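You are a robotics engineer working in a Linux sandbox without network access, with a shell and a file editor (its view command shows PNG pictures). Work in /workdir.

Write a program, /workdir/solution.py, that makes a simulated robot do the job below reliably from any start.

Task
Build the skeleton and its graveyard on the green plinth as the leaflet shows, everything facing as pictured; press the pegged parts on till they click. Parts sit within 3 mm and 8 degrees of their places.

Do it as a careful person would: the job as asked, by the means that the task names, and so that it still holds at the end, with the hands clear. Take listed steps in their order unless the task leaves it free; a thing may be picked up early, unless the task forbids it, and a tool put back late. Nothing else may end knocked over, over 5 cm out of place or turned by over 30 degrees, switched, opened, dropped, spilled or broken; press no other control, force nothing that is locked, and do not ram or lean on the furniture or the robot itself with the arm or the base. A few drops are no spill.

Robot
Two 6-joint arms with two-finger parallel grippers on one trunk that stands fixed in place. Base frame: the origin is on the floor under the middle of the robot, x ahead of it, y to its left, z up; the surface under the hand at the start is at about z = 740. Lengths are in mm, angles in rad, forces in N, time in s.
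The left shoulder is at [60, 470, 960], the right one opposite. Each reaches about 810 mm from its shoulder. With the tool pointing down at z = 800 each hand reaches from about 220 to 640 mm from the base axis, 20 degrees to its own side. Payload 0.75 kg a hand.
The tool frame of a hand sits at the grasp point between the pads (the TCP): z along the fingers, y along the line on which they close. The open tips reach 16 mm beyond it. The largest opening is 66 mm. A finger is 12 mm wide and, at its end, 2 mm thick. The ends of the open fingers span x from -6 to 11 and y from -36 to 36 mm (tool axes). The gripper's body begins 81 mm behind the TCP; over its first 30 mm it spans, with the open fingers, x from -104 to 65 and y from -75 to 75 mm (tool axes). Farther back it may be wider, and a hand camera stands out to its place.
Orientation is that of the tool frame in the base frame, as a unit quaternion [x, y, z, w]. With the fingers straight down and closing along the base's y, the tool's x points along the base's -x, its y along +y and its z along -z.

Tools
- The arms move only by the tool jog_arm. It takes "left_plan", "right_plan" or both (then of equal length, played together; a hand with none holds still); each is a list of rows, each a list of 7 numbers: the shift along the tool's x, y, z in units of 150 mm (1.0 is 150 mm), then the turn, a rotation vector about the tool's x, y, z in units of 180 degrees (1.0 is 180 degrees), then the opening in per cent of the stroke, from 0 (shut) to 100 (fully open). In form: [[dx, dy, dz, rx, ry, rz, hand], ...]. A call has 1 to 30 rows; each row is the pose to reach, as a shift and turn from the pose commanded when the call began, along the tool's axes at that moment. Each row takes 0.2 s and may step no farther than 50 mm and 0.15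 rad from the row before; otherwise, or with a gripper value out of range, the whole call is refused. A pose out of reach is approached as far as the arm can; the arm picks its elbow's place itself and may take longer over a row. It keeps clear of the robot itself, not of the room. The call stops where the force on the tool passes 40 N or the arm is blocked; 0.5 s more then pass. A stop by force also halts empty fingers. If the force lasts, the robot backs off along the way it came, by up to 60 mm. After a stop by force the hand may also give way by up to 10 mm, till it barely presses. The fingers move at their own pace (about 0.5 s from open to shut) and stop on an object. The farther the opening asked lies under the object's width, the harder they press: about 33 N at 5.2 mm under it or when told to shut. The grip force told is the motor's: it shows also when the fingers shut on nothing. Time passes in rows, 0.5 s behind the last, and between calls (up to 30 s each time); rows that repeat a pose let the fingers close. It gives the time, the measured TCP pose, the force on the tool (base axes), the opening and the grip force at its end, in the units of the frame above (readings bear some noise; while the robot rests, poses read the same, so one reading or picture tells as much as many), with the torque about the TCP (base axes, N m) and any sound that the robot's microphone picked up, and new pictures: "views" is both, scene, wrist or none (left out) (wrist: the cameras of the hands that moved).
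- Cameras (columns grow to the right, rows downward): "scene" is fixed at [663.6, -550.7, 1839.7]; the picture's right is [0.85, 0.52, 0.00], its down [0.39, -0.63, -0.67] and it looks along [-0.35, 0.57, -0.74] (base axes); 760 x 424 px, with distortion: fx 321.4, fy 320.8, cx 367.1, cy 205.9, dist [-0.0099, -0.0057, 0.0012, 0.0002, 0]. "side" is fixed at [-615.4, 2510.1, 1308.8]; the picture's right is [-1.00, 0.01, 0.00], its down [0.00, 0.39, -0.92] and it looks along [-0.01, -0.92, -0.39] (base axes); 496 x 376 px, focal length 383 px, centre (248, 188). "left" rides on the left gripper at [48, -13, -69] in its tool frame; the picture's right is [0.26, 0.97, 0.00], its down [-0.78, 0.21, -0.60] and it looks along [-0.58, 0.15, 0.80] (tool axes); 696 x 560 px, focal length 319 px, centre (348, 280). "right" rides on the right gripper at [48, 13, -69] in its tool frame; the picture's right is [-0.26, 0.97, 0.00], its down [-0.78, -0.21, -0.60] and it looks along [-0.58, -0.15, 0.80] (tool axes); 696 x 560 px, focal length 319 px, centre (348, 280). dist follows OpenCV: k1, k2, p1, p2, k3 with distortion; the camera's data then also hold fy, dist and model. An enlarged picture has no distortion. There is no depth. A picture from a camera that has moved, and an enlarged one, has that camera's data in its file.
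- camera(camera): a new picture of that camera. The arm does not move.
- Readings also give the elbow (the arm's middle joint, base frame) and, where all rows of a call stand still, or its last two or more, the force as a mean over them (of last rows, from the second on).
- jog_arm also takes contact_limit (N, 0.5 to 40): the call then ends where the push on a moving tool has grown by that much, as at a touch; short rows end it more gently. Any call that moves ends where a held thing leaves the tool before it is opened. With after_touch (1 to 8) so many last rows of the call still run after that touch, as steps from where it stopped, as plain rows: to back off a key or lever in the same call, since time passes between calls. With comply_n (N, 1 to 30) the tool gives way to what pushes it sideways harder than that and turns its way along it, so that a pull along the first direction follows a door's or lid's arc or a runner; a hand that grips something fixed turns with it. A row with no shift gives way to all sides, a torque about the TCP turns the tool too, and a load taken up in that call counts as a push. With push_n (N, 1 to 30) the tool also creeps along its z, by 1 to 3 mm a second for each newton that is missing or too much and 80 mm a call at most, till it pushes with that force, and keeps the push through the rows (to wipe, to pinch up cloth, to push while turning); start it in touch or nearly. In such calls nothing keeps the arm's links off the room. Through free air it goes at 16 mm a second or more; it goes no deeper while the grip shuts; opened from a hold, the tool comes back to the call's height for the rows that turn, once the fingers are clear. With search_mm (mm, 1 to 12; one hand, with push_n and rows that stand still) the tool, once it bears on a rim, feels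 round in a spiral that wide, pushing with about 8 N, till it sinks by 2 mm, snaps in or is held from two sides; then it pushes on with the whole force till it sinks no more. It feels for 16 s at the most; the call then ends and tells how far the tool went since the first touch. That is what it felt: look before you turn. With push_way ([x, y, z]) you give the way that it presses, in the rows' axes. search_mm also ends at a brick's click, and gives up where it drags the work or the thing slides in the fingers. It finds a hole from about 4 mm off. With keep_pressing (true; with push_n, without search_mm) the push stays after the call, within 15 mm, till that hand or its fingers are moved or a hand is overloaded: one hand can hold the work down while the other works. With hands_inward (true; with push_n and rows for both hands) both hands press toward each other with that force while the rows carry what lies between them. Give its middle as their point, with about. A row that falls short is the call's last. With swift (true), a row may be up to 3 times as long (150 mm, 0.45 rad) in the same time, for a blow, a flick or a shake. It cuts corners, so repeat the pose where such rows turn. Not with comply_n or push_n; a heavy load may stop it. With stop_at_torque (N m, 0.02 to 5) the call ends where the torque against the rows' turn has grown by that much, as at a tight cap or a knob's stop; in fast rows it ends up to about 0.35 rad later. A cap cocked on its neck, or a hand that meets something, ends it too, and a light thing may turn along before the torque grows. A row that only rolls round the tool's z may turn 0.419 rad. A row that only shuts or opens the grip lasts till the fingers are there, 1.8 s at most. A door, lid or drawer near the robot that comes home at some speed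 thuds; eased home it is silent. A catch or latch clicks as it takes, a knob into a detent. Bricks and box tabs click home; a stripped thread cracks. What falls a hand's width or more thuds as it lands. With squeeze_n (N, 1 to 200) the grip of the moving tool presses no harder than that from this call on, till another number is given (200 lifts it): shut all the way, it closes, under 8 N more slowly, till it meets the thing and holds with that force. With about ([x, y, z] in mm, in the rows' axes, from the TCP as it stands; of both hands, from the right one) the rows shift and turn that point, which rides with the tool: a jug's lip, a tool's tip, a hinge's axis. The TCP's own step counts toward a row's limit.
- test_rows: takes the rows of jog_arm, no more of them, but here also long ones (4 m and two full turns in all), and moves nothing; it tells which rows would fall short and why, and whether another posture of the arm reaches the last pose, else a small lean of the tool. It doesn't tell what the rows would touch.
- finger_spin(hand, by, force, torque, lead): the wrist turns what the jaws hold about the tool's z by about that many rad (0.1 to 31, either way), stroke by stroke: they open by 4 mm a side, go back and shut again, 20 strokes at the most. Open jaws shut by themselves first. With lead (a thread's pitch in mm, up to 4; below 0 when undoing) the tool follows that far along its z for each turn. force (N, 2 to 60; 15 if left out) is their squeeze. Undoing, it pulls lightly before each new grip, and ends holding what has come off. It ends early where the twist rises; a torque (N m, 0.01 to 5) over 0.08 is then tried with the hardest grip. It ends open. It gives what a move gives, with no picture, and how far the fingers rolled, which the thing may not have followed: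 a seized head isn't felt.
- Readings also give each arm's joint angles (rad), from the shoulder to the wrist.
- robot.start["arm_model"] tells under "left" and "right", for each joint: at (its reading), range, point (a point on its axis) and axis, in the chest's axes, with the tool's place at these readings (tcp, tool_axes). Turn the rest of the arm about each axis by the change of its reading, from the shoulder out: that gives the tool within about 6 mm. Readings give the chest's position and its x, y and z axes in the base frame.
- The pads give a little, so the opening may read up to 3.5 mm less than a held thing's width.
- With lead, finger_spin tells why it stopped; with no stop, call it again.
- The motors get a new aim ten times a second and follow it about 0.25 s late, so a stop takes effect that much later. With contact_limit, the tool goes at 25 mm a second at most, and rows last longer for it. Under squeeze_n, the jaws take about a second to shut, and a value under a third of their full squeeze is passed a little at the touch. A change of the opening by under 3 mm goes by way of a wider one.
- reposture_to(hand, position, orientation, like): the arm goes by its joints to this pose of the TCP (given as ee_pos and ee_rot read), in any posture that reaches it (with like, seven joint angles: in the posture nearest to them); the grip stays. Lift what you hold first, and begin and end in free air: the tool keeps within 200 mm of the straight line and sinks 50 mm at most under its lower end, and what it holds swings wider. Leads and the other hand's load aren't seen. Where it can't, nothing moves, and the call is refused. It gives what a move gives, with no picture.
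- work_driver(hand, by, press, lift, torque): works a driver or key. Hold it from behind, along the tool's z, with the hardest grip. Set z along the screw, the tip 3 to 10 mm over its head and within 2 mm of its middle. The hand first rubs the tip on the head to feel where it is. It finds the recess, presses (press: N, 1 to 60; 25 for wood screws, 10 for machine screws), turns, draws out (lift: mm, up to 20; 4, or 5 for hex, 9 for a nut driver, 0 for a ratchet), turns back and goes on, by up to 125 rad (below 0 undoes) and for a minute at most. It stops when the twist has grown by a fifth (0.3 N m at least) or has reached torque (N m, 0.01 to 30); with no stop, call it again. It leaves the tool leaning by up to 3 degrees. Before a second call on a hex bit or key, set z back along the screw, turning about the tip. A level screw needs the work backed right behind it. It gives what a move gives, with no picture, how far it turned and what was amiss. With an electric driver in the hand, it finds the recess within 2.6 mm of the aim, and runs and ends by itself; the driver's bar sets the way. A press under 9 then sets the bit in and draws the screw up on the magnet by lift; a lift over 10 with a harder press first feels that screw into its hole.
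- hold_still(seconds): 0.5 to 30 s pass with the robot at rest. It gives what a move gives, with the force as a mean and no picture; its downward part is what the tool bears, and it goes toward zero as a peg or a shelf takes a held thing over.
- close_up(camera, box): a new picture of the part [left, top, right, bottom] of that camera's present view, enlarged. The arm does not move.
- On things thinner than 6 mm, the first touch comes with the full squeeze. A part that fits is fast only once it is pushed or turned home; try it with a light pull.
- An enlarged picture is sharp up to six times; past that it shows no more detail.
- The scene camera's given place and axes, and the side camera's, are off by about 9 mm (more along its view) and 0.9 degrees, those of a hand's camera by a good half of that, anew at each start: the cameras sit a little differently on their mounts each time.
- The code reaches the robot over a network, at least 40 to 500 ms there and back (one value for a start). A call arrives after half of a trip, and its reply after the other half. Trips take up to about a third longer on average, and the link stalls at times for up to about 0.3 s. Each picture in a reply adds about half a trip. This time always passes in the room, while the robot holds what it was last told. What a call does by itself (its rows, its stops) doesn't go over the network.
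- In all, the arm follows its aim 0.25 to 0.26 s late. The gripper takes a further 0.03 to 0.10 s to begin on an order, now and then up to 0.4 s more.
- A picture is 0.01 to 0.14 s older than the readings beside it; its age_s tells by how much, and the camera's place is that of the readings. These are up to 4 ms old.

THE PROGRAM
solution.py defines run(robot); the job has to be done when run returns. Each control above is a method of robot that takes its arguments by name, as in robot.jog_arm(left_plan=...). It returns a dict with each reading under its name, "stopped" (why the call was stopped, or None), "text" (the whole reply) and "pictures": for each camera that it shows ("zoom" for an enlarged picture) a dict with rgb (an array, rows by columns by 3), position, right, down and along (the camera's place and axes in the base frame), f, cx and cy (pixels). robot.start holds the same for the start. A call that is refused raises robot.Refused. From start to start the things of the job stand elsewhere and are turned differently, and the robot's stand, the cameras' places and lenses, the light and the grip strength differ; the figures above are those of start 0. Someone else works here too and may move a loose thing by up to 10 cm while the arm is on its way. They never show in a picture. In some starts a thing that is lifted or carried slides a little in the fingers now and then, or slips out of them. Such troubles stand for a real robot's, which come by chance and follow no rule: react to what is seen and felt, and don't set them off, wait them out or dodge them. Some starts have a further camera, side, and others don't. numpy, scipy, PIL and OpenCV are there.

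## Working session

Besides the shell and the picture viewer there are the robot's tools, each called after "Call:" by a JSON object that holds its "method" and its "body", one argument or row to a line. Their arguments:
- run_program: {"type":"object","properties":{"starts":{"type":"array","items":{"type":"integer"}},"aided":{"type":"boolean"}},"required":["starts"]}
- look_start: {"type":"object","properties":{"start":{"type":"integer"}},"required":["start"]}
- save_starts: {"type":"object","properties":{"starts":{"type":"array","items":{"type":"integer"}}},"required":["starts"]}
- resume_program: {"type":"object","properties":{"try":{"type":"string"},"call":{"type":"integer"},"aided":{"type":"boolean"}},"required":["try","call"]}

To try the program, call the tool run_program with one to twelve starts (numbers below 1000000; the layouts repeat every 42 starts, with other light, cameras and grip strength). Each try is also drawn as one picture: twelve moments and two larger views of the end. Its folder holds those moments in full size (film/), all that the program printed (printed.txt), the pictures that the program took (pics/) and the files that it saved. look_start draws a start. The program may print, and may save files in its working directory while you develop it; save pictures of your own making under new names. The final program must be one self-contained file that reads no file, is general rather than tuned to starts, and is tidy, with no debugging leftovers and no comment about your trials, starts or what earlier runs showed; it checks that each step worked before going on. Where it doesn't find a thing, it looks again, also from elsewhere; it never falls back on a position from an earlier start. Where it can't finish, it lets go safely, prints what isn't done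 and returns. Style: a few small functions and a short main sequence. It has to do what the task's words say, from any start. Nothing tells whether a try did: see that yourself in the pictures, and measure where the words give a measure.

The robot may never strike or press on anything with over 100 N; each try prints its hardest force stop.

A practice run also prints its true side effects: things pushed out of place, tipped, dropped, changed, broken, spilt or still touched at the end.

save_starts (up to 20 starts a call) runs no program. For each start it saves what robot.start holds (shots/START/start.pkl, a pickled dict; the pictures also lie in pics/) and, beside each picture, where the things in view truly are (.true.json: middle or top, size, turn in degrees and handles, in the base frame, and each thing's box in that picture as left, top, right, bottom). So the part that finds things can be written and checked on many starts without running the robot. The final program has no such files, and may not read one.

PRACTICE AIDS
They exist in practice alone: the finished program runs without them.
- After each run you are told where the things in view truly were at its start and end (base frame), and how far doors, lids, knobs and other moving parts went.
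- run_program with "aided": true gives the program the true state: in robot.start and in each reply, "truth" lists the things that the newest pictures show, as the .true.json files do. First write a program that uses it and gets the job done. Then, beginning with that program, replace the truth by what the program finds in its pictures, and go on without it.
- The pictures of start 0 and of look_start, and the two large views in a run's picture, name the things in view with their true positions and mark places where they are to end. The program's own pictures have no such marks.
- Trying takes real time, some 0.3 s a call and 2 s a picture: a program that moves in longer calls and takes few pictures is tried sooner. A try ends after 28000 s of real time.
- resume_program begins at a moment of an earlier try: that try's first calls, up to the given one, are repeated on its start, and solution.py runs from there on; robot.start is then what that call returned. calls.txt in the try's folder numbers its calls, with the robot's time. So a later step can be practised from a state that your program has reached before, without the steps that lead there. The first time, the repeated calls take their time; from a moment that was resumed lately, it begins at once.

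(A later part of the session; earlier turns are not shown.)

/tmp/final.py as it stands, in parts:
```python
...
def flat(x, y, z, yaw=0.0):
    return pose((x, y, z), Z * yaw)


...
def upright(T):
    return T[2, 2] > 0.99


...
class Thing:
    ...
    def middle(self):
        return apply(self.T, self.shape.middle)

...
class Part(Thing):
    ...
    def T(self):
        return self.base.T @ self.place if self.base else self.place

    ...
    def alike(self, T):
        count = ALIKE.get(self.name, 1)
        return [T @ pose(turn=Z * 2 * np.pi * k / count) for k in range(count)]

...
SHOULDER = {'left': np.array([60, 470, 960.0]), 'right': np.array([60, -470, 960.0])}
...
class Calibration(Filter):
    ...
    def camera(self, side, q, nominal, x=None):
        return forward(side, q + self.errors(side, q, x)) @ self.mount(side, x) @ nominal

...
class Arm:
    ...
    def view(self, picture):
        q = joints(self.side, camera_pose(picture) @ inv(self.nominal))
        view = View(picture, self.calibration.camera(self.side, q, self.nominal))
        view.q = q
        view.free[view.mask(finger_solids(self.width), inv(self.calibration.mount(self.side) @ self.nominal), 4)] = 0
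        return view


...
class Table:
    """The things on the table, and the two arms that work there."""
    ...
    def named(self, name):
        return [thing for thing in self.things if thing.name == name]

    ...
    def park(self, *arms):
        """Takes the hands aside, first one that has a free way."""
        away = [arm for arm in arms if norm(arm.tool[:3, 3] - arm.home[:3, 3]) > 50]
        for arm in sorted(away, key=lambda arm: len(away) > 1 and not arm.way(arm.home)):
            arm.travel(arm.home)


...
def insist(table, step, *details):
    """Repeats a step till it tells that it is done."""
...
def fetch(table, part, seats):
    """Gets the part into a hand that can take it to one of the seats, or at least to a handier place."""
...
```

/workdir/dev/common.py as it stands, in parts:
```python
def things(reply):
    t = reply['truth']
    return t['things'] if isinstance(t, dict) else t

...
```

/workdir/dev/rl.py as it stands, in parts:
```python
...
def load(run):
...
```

```bash
cd /workdir/runs; paste <(sed -n 1,112p 042_start189/calls.txt) <(sed -n 1,112p 043_start189/calls.txt) | awk '{printf "%s %s %s/%s %s | ", $1,$2,$4,$6,$8; if(NR%4==0) print ""}'; python - <<'E'
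import glob,json,os
for r in ('042','043'):
    print(r)
    for f in sorted(glob.glob(f'{r}_start189/pics/0[0-9][0-9]_*.json')):
        if 'scene' in f or 'side' in f or '.true' in f: continue
        j=json.load(open(f)); print('  ',os.path.basename(f)[:-5],j['position'],j['along'])
E
```

```text
1 2.0 jog_arm/2.0 jog_arm | 2 2.8 reposture_to/2.8 reposture_to | 3 2.8 test_rows/2.8 test_rows | 4 6.4 jog_arm/6.4 jog_arm | 
5 8.3 jog_arm/8.4 jog_arm | 6 9.1 reposture_to/9.1 reposture_to | 7 9.2 test_rows/9.2 test_rows | 8 12.3 jog_arm/12.4 jog_arm | 
9 12.4 camera/12.4 camera | 10 12.5 test_rows/12.5 test_rows | 11 15.8 jog_arm/15.9 jog_arm | 12 15.9 camera/15.9 camera | 
13 15.9 test_rows/16.0 test_rows | 14 18.7 jog_arm/18.8 jog_arm | 15 18.8 camera/18.8 camera | 16 18.9 test_rows/18.9 test_rows | 
17 22.0 jog_arm/22.1 jog_arm | 18 22.1 camera/22.1 camera | 19 22.1 test_rows/22.2 test_rows | 20 25.1 jog_arm/25.2 jog_arm | 
21 25.2 test_rows/25.2 test_rows | 22 27.3 jog_arm/27.4 jog_arm | 23 27.4 camera/27.4 camera | 24 27.4 test_rows/27.5 test_rows | 
25 30.8 jog_arm/30.9 jog_arm | 26 30.9 camera/30.9 camera | 27 30.9 test_rows/31.1 test_rows | 28 33.7 jog_arm/33.8 jog_arm | 
29 33.8 camera/33.8 camera | 30 33.9 test_rows/34.0 test_rows | 31 37.0 jog_arm/37.1 jog_arm | 32 37.1 camera/37.1 camera | 
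33 38.4 test_rows/38.6 test_rows | 34 41.5 jog_arm/41.8 jog_arm | 35 41.6 camera/41.8 camera | 36 42.9 test_rows/43.3 test_rows | 
37 49.7 jog_arm/49.9 jog_arm | 38 53.1 jog_arm/53.2 jog_arm | 39 53.1 close_up/53.2 close_up | 40 53.6 test_rows/53.8 test_rows | 
41 60.2 jog_arm/60.4 jog_arm | 42 65.3 jog_arm/65.5 jog_arm | 43 65.4 close_up/65.6 close_up | 44 65.9 test_rows/66.2 test_rows | 
45 70.0 jog_arm/70.4 jog_arm | 46 70.1 close_up/70.4 close_up | 47 70.6 test_rows/71.0 test_rows | 48 76.8 jog_arm/77.1 jog_arm | 
49 76.8 close_up/77.2 close_up | 50 77.2 test_rows/77.7 test_rows | 51 83.4 jog_arm/82.9 jog_arm | 52 83.4 close_up/82.9 close_up | 
53 83.9 test_rows/83.5 test_rows | 54 89.6 jog_arm/89.2 jog_arm | 55 89.7 close_up/89.3 close_up | 56 90.1 test_rows/89.8 test_rows | 
57 96.8 jog_arm/96.4 jog_arm | 58 97.0 test_rows/96.6 test_rows | 59 100.9 jog_arm/100.6 jog_arm | 60 101.0 camera/100.6 camera | 
61 102.4 test_rows/102.2 test_rows | 62 109.0 jog_arm/108.7 jog_arm | 63 112.3 jog_arm/112.1 jog_arm | 64 112.4 close_up/112.1 close_up | 
65 113.0 test_rows/112.7 test_rows | 66 119.5 jog_arm/119.3 jog_arm | 67 120.7 jog_arm/120.4 jog_arm | 68 120.7 close_up/120.5 close_up | 
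69 121.3 test_rows/121.0 test_rows | 70 127.9 jog_arm/127.6 jog_arm | 71 128.6 jog_arm/128.3 jog_arm | 72 128.7 close_up/128.4 close_up | 
73 129.2 test_rows/129.0 test_rows | 74 135.3 jog_arm/135.1 jog_arm | 75 135.4 close_up/135.2 close_up | 76 136.0 test_rows/135.7 test_rows | 
77 142.6 jog_arm/142.3 jog_arm | 78 144.7 jog_arm/144.5 jog_arm | 79 144.8 close_up/144.6 close_up | 80 145.3 test_rows/145.1 test_rows | 
81 152.0 jog_arm/151.7 jog_arm | 82 155.3 jog_arm/155.1 jog_arm | 83 155.4 close_up/155.1 close_up | 84 185.5 test_rows/185.2 test_rows | 
85 192.0 jog_arm/191.8 jog_arm | 86 193.4 jog_arm/193.1 jog_arm | 87 193.4 camera/193.1 camera | 88 193.6 close_up/193.3 close_up | 
89 198.8 close_up/198.1 close_up | 90 204.8 close_up/203.9 close_up | 91 210.7 close_up/209.7 close_up | 92 214.8 close_up/213.7 close_up | 
93 218.3 test_rows/217.0 test_rows | 94 221.7 jog_arm/220.4 jog_arm | 95 221.8 camera/220.4 camera | 96 221.9 close_up/220.6 close_up | 
97 225.8 close_up/224.3 close_up | 98 229.2 close_up/227.6 close_up | 99 234.0 close_up/230.6 close_up | 100 237.1 close_up/233.6 close_up | 
101 241.4 close_up/237.4 close_up | 102 244.7 close_up/238.8 test_rows | 103 247.7 test_rows/241.6 jog_arm | 104 250.5 jog_arm/241.7 camera | 
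105 250.5 camera/241.8 close_up | 106 250.7 close_up/243.8 close_up | 107 255.3 close_up/245.4 close_up | 108 258.9 close_up/246.9 close_up | 
109 262.2 close_up/248.6 close_up | 110 266.1 close_up/250.4 close_up | 111 269.9 close_up/252.0 close_up | 112 272.6 close_up/253.6 close_up | 
042
   000_left [273.5, 137.9, 1092.7] [0.5665, 0.1644, -0.8074]
   000_right [285.1, -105.2, 1106.8] [0.5672, -0.1651, -0.8068]
   011_left [247.0, 370.8, 1143.5] [0.4518, 0.1079, -0.8856]
   014_left [250.7, 99.7, 1139.8] [0.4316, 0.1221, -0.8937]
   018_left [417.3, 146.6, 1132.5] [0.5406, 0.0224, -0.841]
   021_left [470.5, 369.8, 1137.9] [0.4279, 0.1209, -0.8957]
   027_right [247.5, -371.0, 1143.8] [0.4445, -0.113, -0.8887]
   031_right [251.0, -98.7, 1137.0] [0.4302, -0.119, -0.8948]
   034_right [418.8, -148.1, 1131.2] [0.5414, -0.0213, -0.8405]
   038_right [471.0, -372.3, 1136.5] [0.423, -0.1141, -0.8989]
   041_right [338.8, -248.6, 1149.9] [0.6464, 0.3813, -0.6609]
   047_zoom [350.5, -460.5, 1009.9] [-0.0877, 0.8908, -0.446]
   053_zoom [381.7, -382.5, 948.6] [0.1168, 0.9611, -0.25]
   056_zoom [309.7, -266.5, 1011.2] [0.1595, 0.6524, -0.741]
   061_zoom [530.5, -481.3, 1003.5] [0.1069, 0.9527, -0.2848]
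   065_zoom [219.3, -32.4, 945.2] [0.9663, -0.0662, -0.2487]
   069_zoom [465.2, -86.5, 1006.5] [-0.2748, 0.0867, -0.9576]
   075_left [322.8, 91.0, 1088.0] [0.5933, -0.6716, -0.4439]
   081_zoom [451.0, 129.5, 942.8] [-0.3676, -0.8088, -0.4592]
   086_zoom [239.0, -21.9, 947.2] [0.9401, -0.0155, -0.3406]
   091_zoom [445.8, 216.6, 1003.8] [0.4419, -0.7367, -0.5117]
   095_zoom [288.7, -42.2, 1014.2] [0.3478, -0.5873, -0.7309]
043
   000_left [273.5, 137.9, 1092.7] [0.5665, 0.1644, -0.8074]
   000_right [285.1, -105.2, 1106.8] [0.5672, -0.1651, -0.8068]
   011_left [247.3, 371.0, 1143.3] [0.4492, 0.1102, -0.8865]
   014_left [250.6, 100.3, 1139.9] [0.4298, 0.121, -0.8948]
   018_left [419.1, 146.3, 1131.5] [0.5421, 0.0194, -0.8401]
   021_left [469.3, 369.4, 1138.7] [0.4264, 0.1194, -0.8966]
   027_right [247.9, -371.3, 1143.7] [0.4436, -0.1154, -0.8888]
   031_right [250.5, -100.2, 1137.6] [0.4307, -0.1206, -0.8944]
   034_right [419.5, -148.4, 1130.9] [0.5414, -0.0175, -0.8406]
   038_right [470.6, -371.5, 1138.9] [0.4269, -0.1151, -0.8969]
   041_right [338.7, -247.7, 1148.8] [0.6436, 0.3827, -0.6628]
   047_zoom [349.8, -461.2, 1008.1] [-0.0853, 0.8927, -0.4424]
   053_zoom [381.7, -382.8, 949.2] [0.1159, 0.9601, -0.2547]
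   056_zoom [530.1, -475.5, 998.5] [0.1133, 0.9481, -0.2972]
   061_zoom [305.3, -266.9, 1013.7] [0.155, 0.6539, -0.7405]
   065_zoom [220.4, -30.1, 948.3] [0.9663, -0.069, -0.2477]
   069_zoom [463.4, -85.9, 1006.9] [-0.2731, 0.0809, -0.9586]
   075_left [321.9, 91.5, 1087.8] [0.5916, -0.6714, -0.4463]
   081_zoom [451.7, 129.7, 944.6] [-0.3648, -0.8107, -0.4577]
   086_zoom [238.5, -22.5, 948.0] [0.9418, -0.0219, -0.3356]
   091_zoom [446.8, 216.4, 1002.8] [0.4409, -0.7405, -0.5072]
   095_zoom [289.1, -41.6, 1013.9] [0.3509, -0.5846, -0.7316]
```

```bash
cd /workdir/runs; python - <<'E'
import cv2,glob,numpy as np,os
fs=[f for f in sorted(glob.glob('042_start189/pics/[01][0-9][0-9]_*.png')) if 41<=int(os.path.basename(f)[:3])<=112]
ims=[]
for f in fs[:15]:
    im=cv2.resize(cv2.imread(f),(348,280)); cv2.putText(im,os.path.basename(f)[:-4],(4,20),0,0.7,(0,0,255),2); ims.append(im)
while len(ims)%5: ims.append(np.zeros_like(ims[0]))
cv2.imwrite('/tmp/m.png',np.vstack([np.hstack(ims[i:i+5]) for i in range(0,len(ims),5)]))
E
```

```text
(no output)
```

View /tmp/m.png

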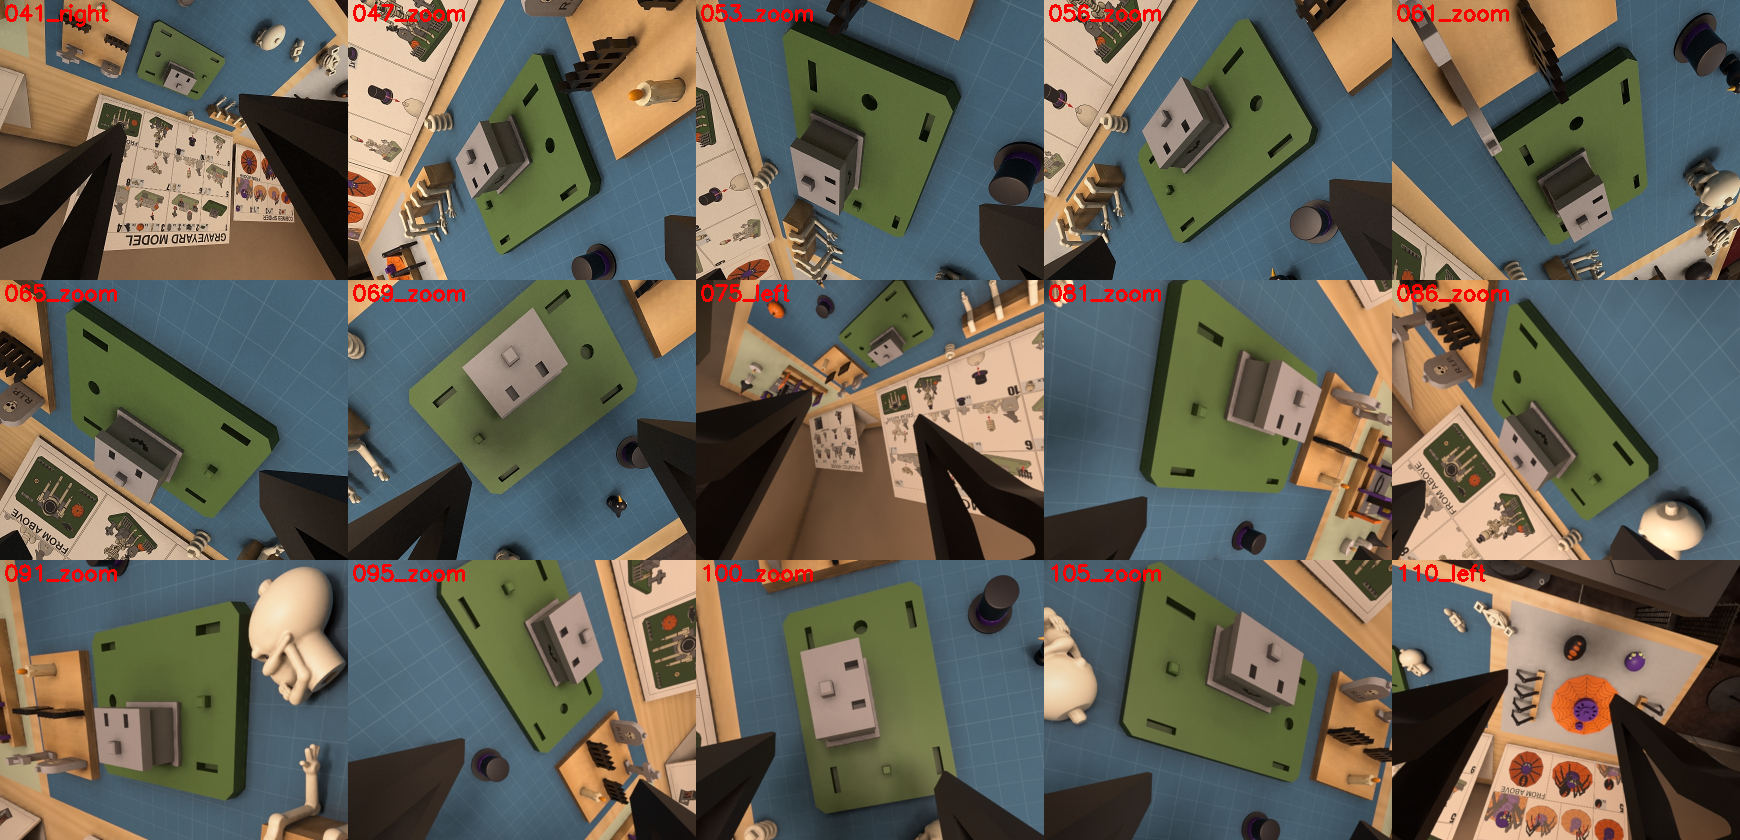

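```bash
cd /workdir/runs; python - <<'E'
import cv2,glob,numpy as np,os,json
ims=[]
for r in ('042','043'):
  for n in ('069_zoom','086_zoom','091_zoom'):
    im=cv2.imread(f'{r}_start189/pics/{n}.png'); j=json.load(open(f'{r}_start189/pics/{n}.json'))
    for z in (740,805):
        d=np.array([322,28,z])-j['position']; P=np.array([j['right'],j['down'],j['along']])@d
        u,v=j['cx']+j['f']*P[0]/P[2],j['cy']+j['f']*P[1]/P[2]; print(r,n,z,round(u),round(v))
        if abs(u)<3000 and abs(v)<3000: cv2.circle(im,(int(u),int(v)),6,(0,0,255),2)
    cv2.putText(im,r+' '+n,(4,24),0,0.9,(0,0,255),2); ims.append(im)
cv2.imwrite('/tmp/m.png',np.vstack([np.hstack(ims[i:i+3]) for i in range(0,len(ims),3)]))
E
```

```text
042 069_zoom 740 344 577
042 069_zoom 805 347 653
042 086_zoom 740 924 263
042 086_zoom 805 814 396
042 091_zoom 740 636 -320
042 091_zoom 805 458 -405
043 069_zoom 740 345 579
043 069_zoom 805 348 654
043 086_zoom 740 930 266
043 086_zoom 805 819 400
043 091_zoom 740 638 -324
043 091_zoom 805 459 -410
```

View /tmp/m.png

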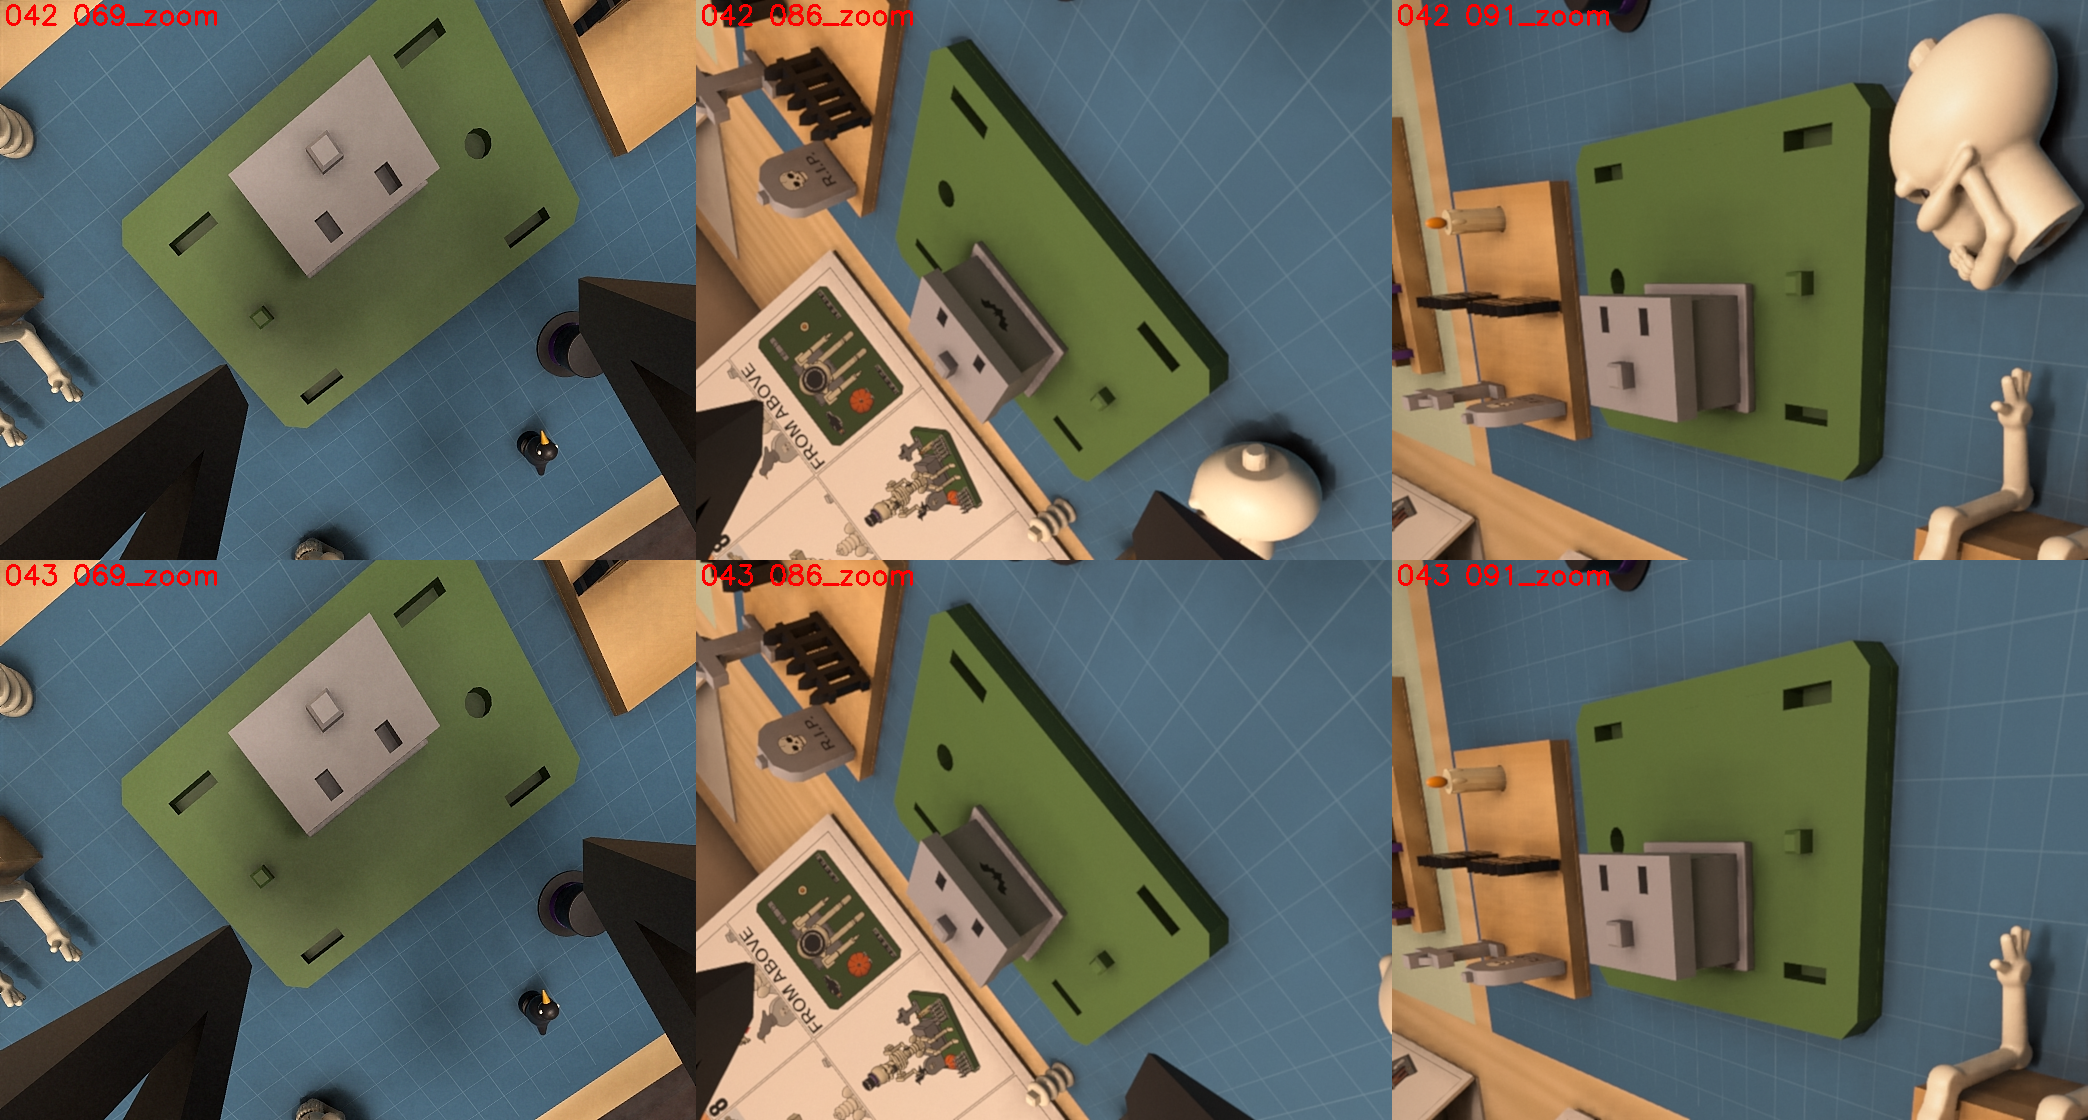

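```bash
cd /workdir; cp /tmp/final.py solution.py; python - >> solution.py <<'E'
import json,cv2,base64
d='runs/042_start189/pics/'
old=[]
for n in ('011_left','014_left','018_left','021_left','027_right','031_right','034_right','038_right'):
    j=json.load(open(d+n+'.json')); old.append((n[4:],j,base64.b64encode(cv2.imencode('.jpg',cv2.imread(d+n+'.png'),[1,95])[1].tobytes()).decode()))
print('\n\nOLD =',repr(old))
print('''
import base64
_loose = find_loose
def find_loose(table):
    arms = {arm.side: arm for arm in table.arms}
    table.views = [arms[s].view(dict(j, rgb=cv2.imdecode(np.frombuffer(base64.b64decode(b), np.uint8), 1)[:, :, ::-1].copy())) for s, j, b in OLD]
    _loose(table)

def run(robot):
    robot.start['pictures'] = {side: robot.camera(camera=side)['pictures'][side] for side in SHOULDER}
    table = Table(robot)
    insist(table, survey)
    for thing in table.things:
        print(thing, thing.middle.round(), (-thing.T[2, :3]).round(2))
    skull, = table.named('skull')
    def stand(table):
        if upright(skull.T) and not skull.base:
            return True
        fetch(table, skull, skull.alike(table.things[0].T @ flat(0, 26, 143)))
    insist(table, stand)
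    print(skull, skull.middle.round(), (-skull.T[2, :3]).round(2))
    table.park(*table.arms)
''')
E
python -m py_compile solution.py; rm -rf __pycache__; ls -la solution.py; cat runs/042_start189/pics/011_left.json
```

```text
-rw-r--r-- 1 agent agent 1405268 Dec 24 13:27 solution.py
{"position": [247.0, 370.8, 1143.5], "right": [-0.2544, 0.967, -0.012], "down": [0.8551, 0.2307, 0.4643], "along": [0.4518, 0.1079, -0.8856], "f": 319.1, "cx": 348.0, "cy": 280.0, "age_s": 0.039}
```

Call:
{"method": "resume_program", "body": {
  "try": "042_start189",
  "call": 67
}}

```text
start 189: the program ran to its end; ended at 738 s after 260 calls; force stops 0; side effects: none; picture: runs/044_start189/film.png
truly, at the start (base frame, mm): graveyard plinth middle [472.0, -108.0, 771.0], turned -88.0 degrees; gravestone middle [536.0, -260.0, 776.0], turned -90.0 degrees; grave cross middle [536.0, -336.0, 779.0], turned -90.0 degrees; picket fence middle [481.0, -260.0, 766.0], turned -90.0 degrees; toy candle middle [438.0, -298.0, 770.0], turned -90.0 degrees; leg bone middle [514.0, 169.0, 767.0], turned 180.0 degrees; arm bone middle [515.0, 93.0, 768.0], turned 180.0 degrees; leg bone middle [514.0, 131.0, 767.0], turned 180.0 degrees; arm bone middle [515.0, 55.0, 768.0], turned 180.0 degrees; grinning pumpkin middle [281.0, -269.0, 755.0], turned -67.0 degrees; raven middle [308.0, -119.0, 757.0], turned 164.0 degrees; pelvis middle [307.0, 136.0, 753.0], turned 43.0 degrees; backbone middle [591.0, -2.0, 758.0], turned -144.0 degrees; ribcage middle [280.0, 229.0, 765.0], turned 63.0 degrees; grinning skull middle [322.0, 28.0, 773.0], turned 87.0 degrees; top hat middle [351.0, -169.0, 753.0], turned 93.0 degrees
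truly, at the end (base frame, mm): graveyard plinth middle [472.0, -108.0, 771.0], turned -88.0 degrees; gravestone middle [536.0, -260.0, 776.0], turned -90.0 degrees; picket fence middle [481.0, -260.0, 766.0], turned -90.0 degrees; picket fence middle [481.0, -336.0, 766.0], turned -90.0 degrees; toy candle middle [438.0, -298.0, 770.0], turned -90.0 degrees; leg bone middle [514.0, 169.0, 767.0], turned 180.0 degrees; arm bone middle [515.0, 93.0, 768.0], turned 180.0 degrees; leg bone middle [514.0, 131.0, 767.0], turned 180.0 degrees; arm bone middle [515.0, 55.0, 768.0], turned 180.0 degrees; grinning pumpkin middle [281.0, -269.0, 755.0], turned -67.0 degrees; raven middle [308.0, -119.0, 757.0], turned 164.0 degrees; pelvis middle [307.0, 136.0, 753.0], turned 43.0 degrees; backbone middle [591.0, -2.0, 758.0], turned -144.0 degrees; ribcage middle [280.0, 229.0, 765.0], turned 63.0 degrees; grinning skull middle [331.0, -1.0, 773.0], turned -39.0 degrees; top hat middle [351.0, -169.0, 753.0], turned 93.0 degrees
plinth [ 477. -110.  771.] [-0. -0. -1.]
tray [ 493. -300.  746.] [-0. -0. -1.]
gravestone [ 542. -263.  776.] [-0. -0. -1.]
cross [ 541. -339.  779.] [-0. -0. -1.]
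candle [ 443. -300.  770.] [-0. -0. -1.]
fence [ 487. -262.  766.] [-0. -0. -1.]
fence [ 486. -338.  766.] [-0. -0. -1.]
rack [550. 110. 760.] [-0. -0. -1.]
arm [520.  54. 768.] [ 0.07 -0.   -1.  ]
arm [520.  91. 768.] [ 0.07 -0.   -1.  ]
leg [519. 129. 767.] [-0. -0. -1.]
leg [519. 167. 767.] [-0. -0. -1.]
ribcage [284. 227. 766.] [-0. -0. -1.]
pelvis [310. 134. 754.] [-0. -0. -1.]
raven [ 316. -121.  757.] [-0. -0. -1.]
hat [ 353. -168.  753.] [-0. -0. -1.]
backbone [595.  -4. 758.] [-0. -0. -1.]
pumpkin [ 286. -270.  754.] [-0. -0. -1.]
skull [430.  34. 759.] [-0.99  0.06 -0.09]
skull [341.  -6. 772.] [-0. -0. -1.]
```

```bash
cd /workdir; cp /tmp/final.py solution.py; cp solution.py old/final_045.py; cp -r src old/src10; tail -12 solution.py; wc -l solution.py
```

```text
        todo.pop(0)


def run(robot):
    table, todo = Table(robot), list(STEPS)
    try:
        build(table, todo)
    except Exception as error:
        print(f'Stopped by {error!r}. Not built in:', ', '.join(name for name, _, _ in todo))
    for step in (clear_hands, put_down_loads, clear_hands):
        with suppress(Trouble, robot.Refused):
            step(table)
1983 solution.py
```

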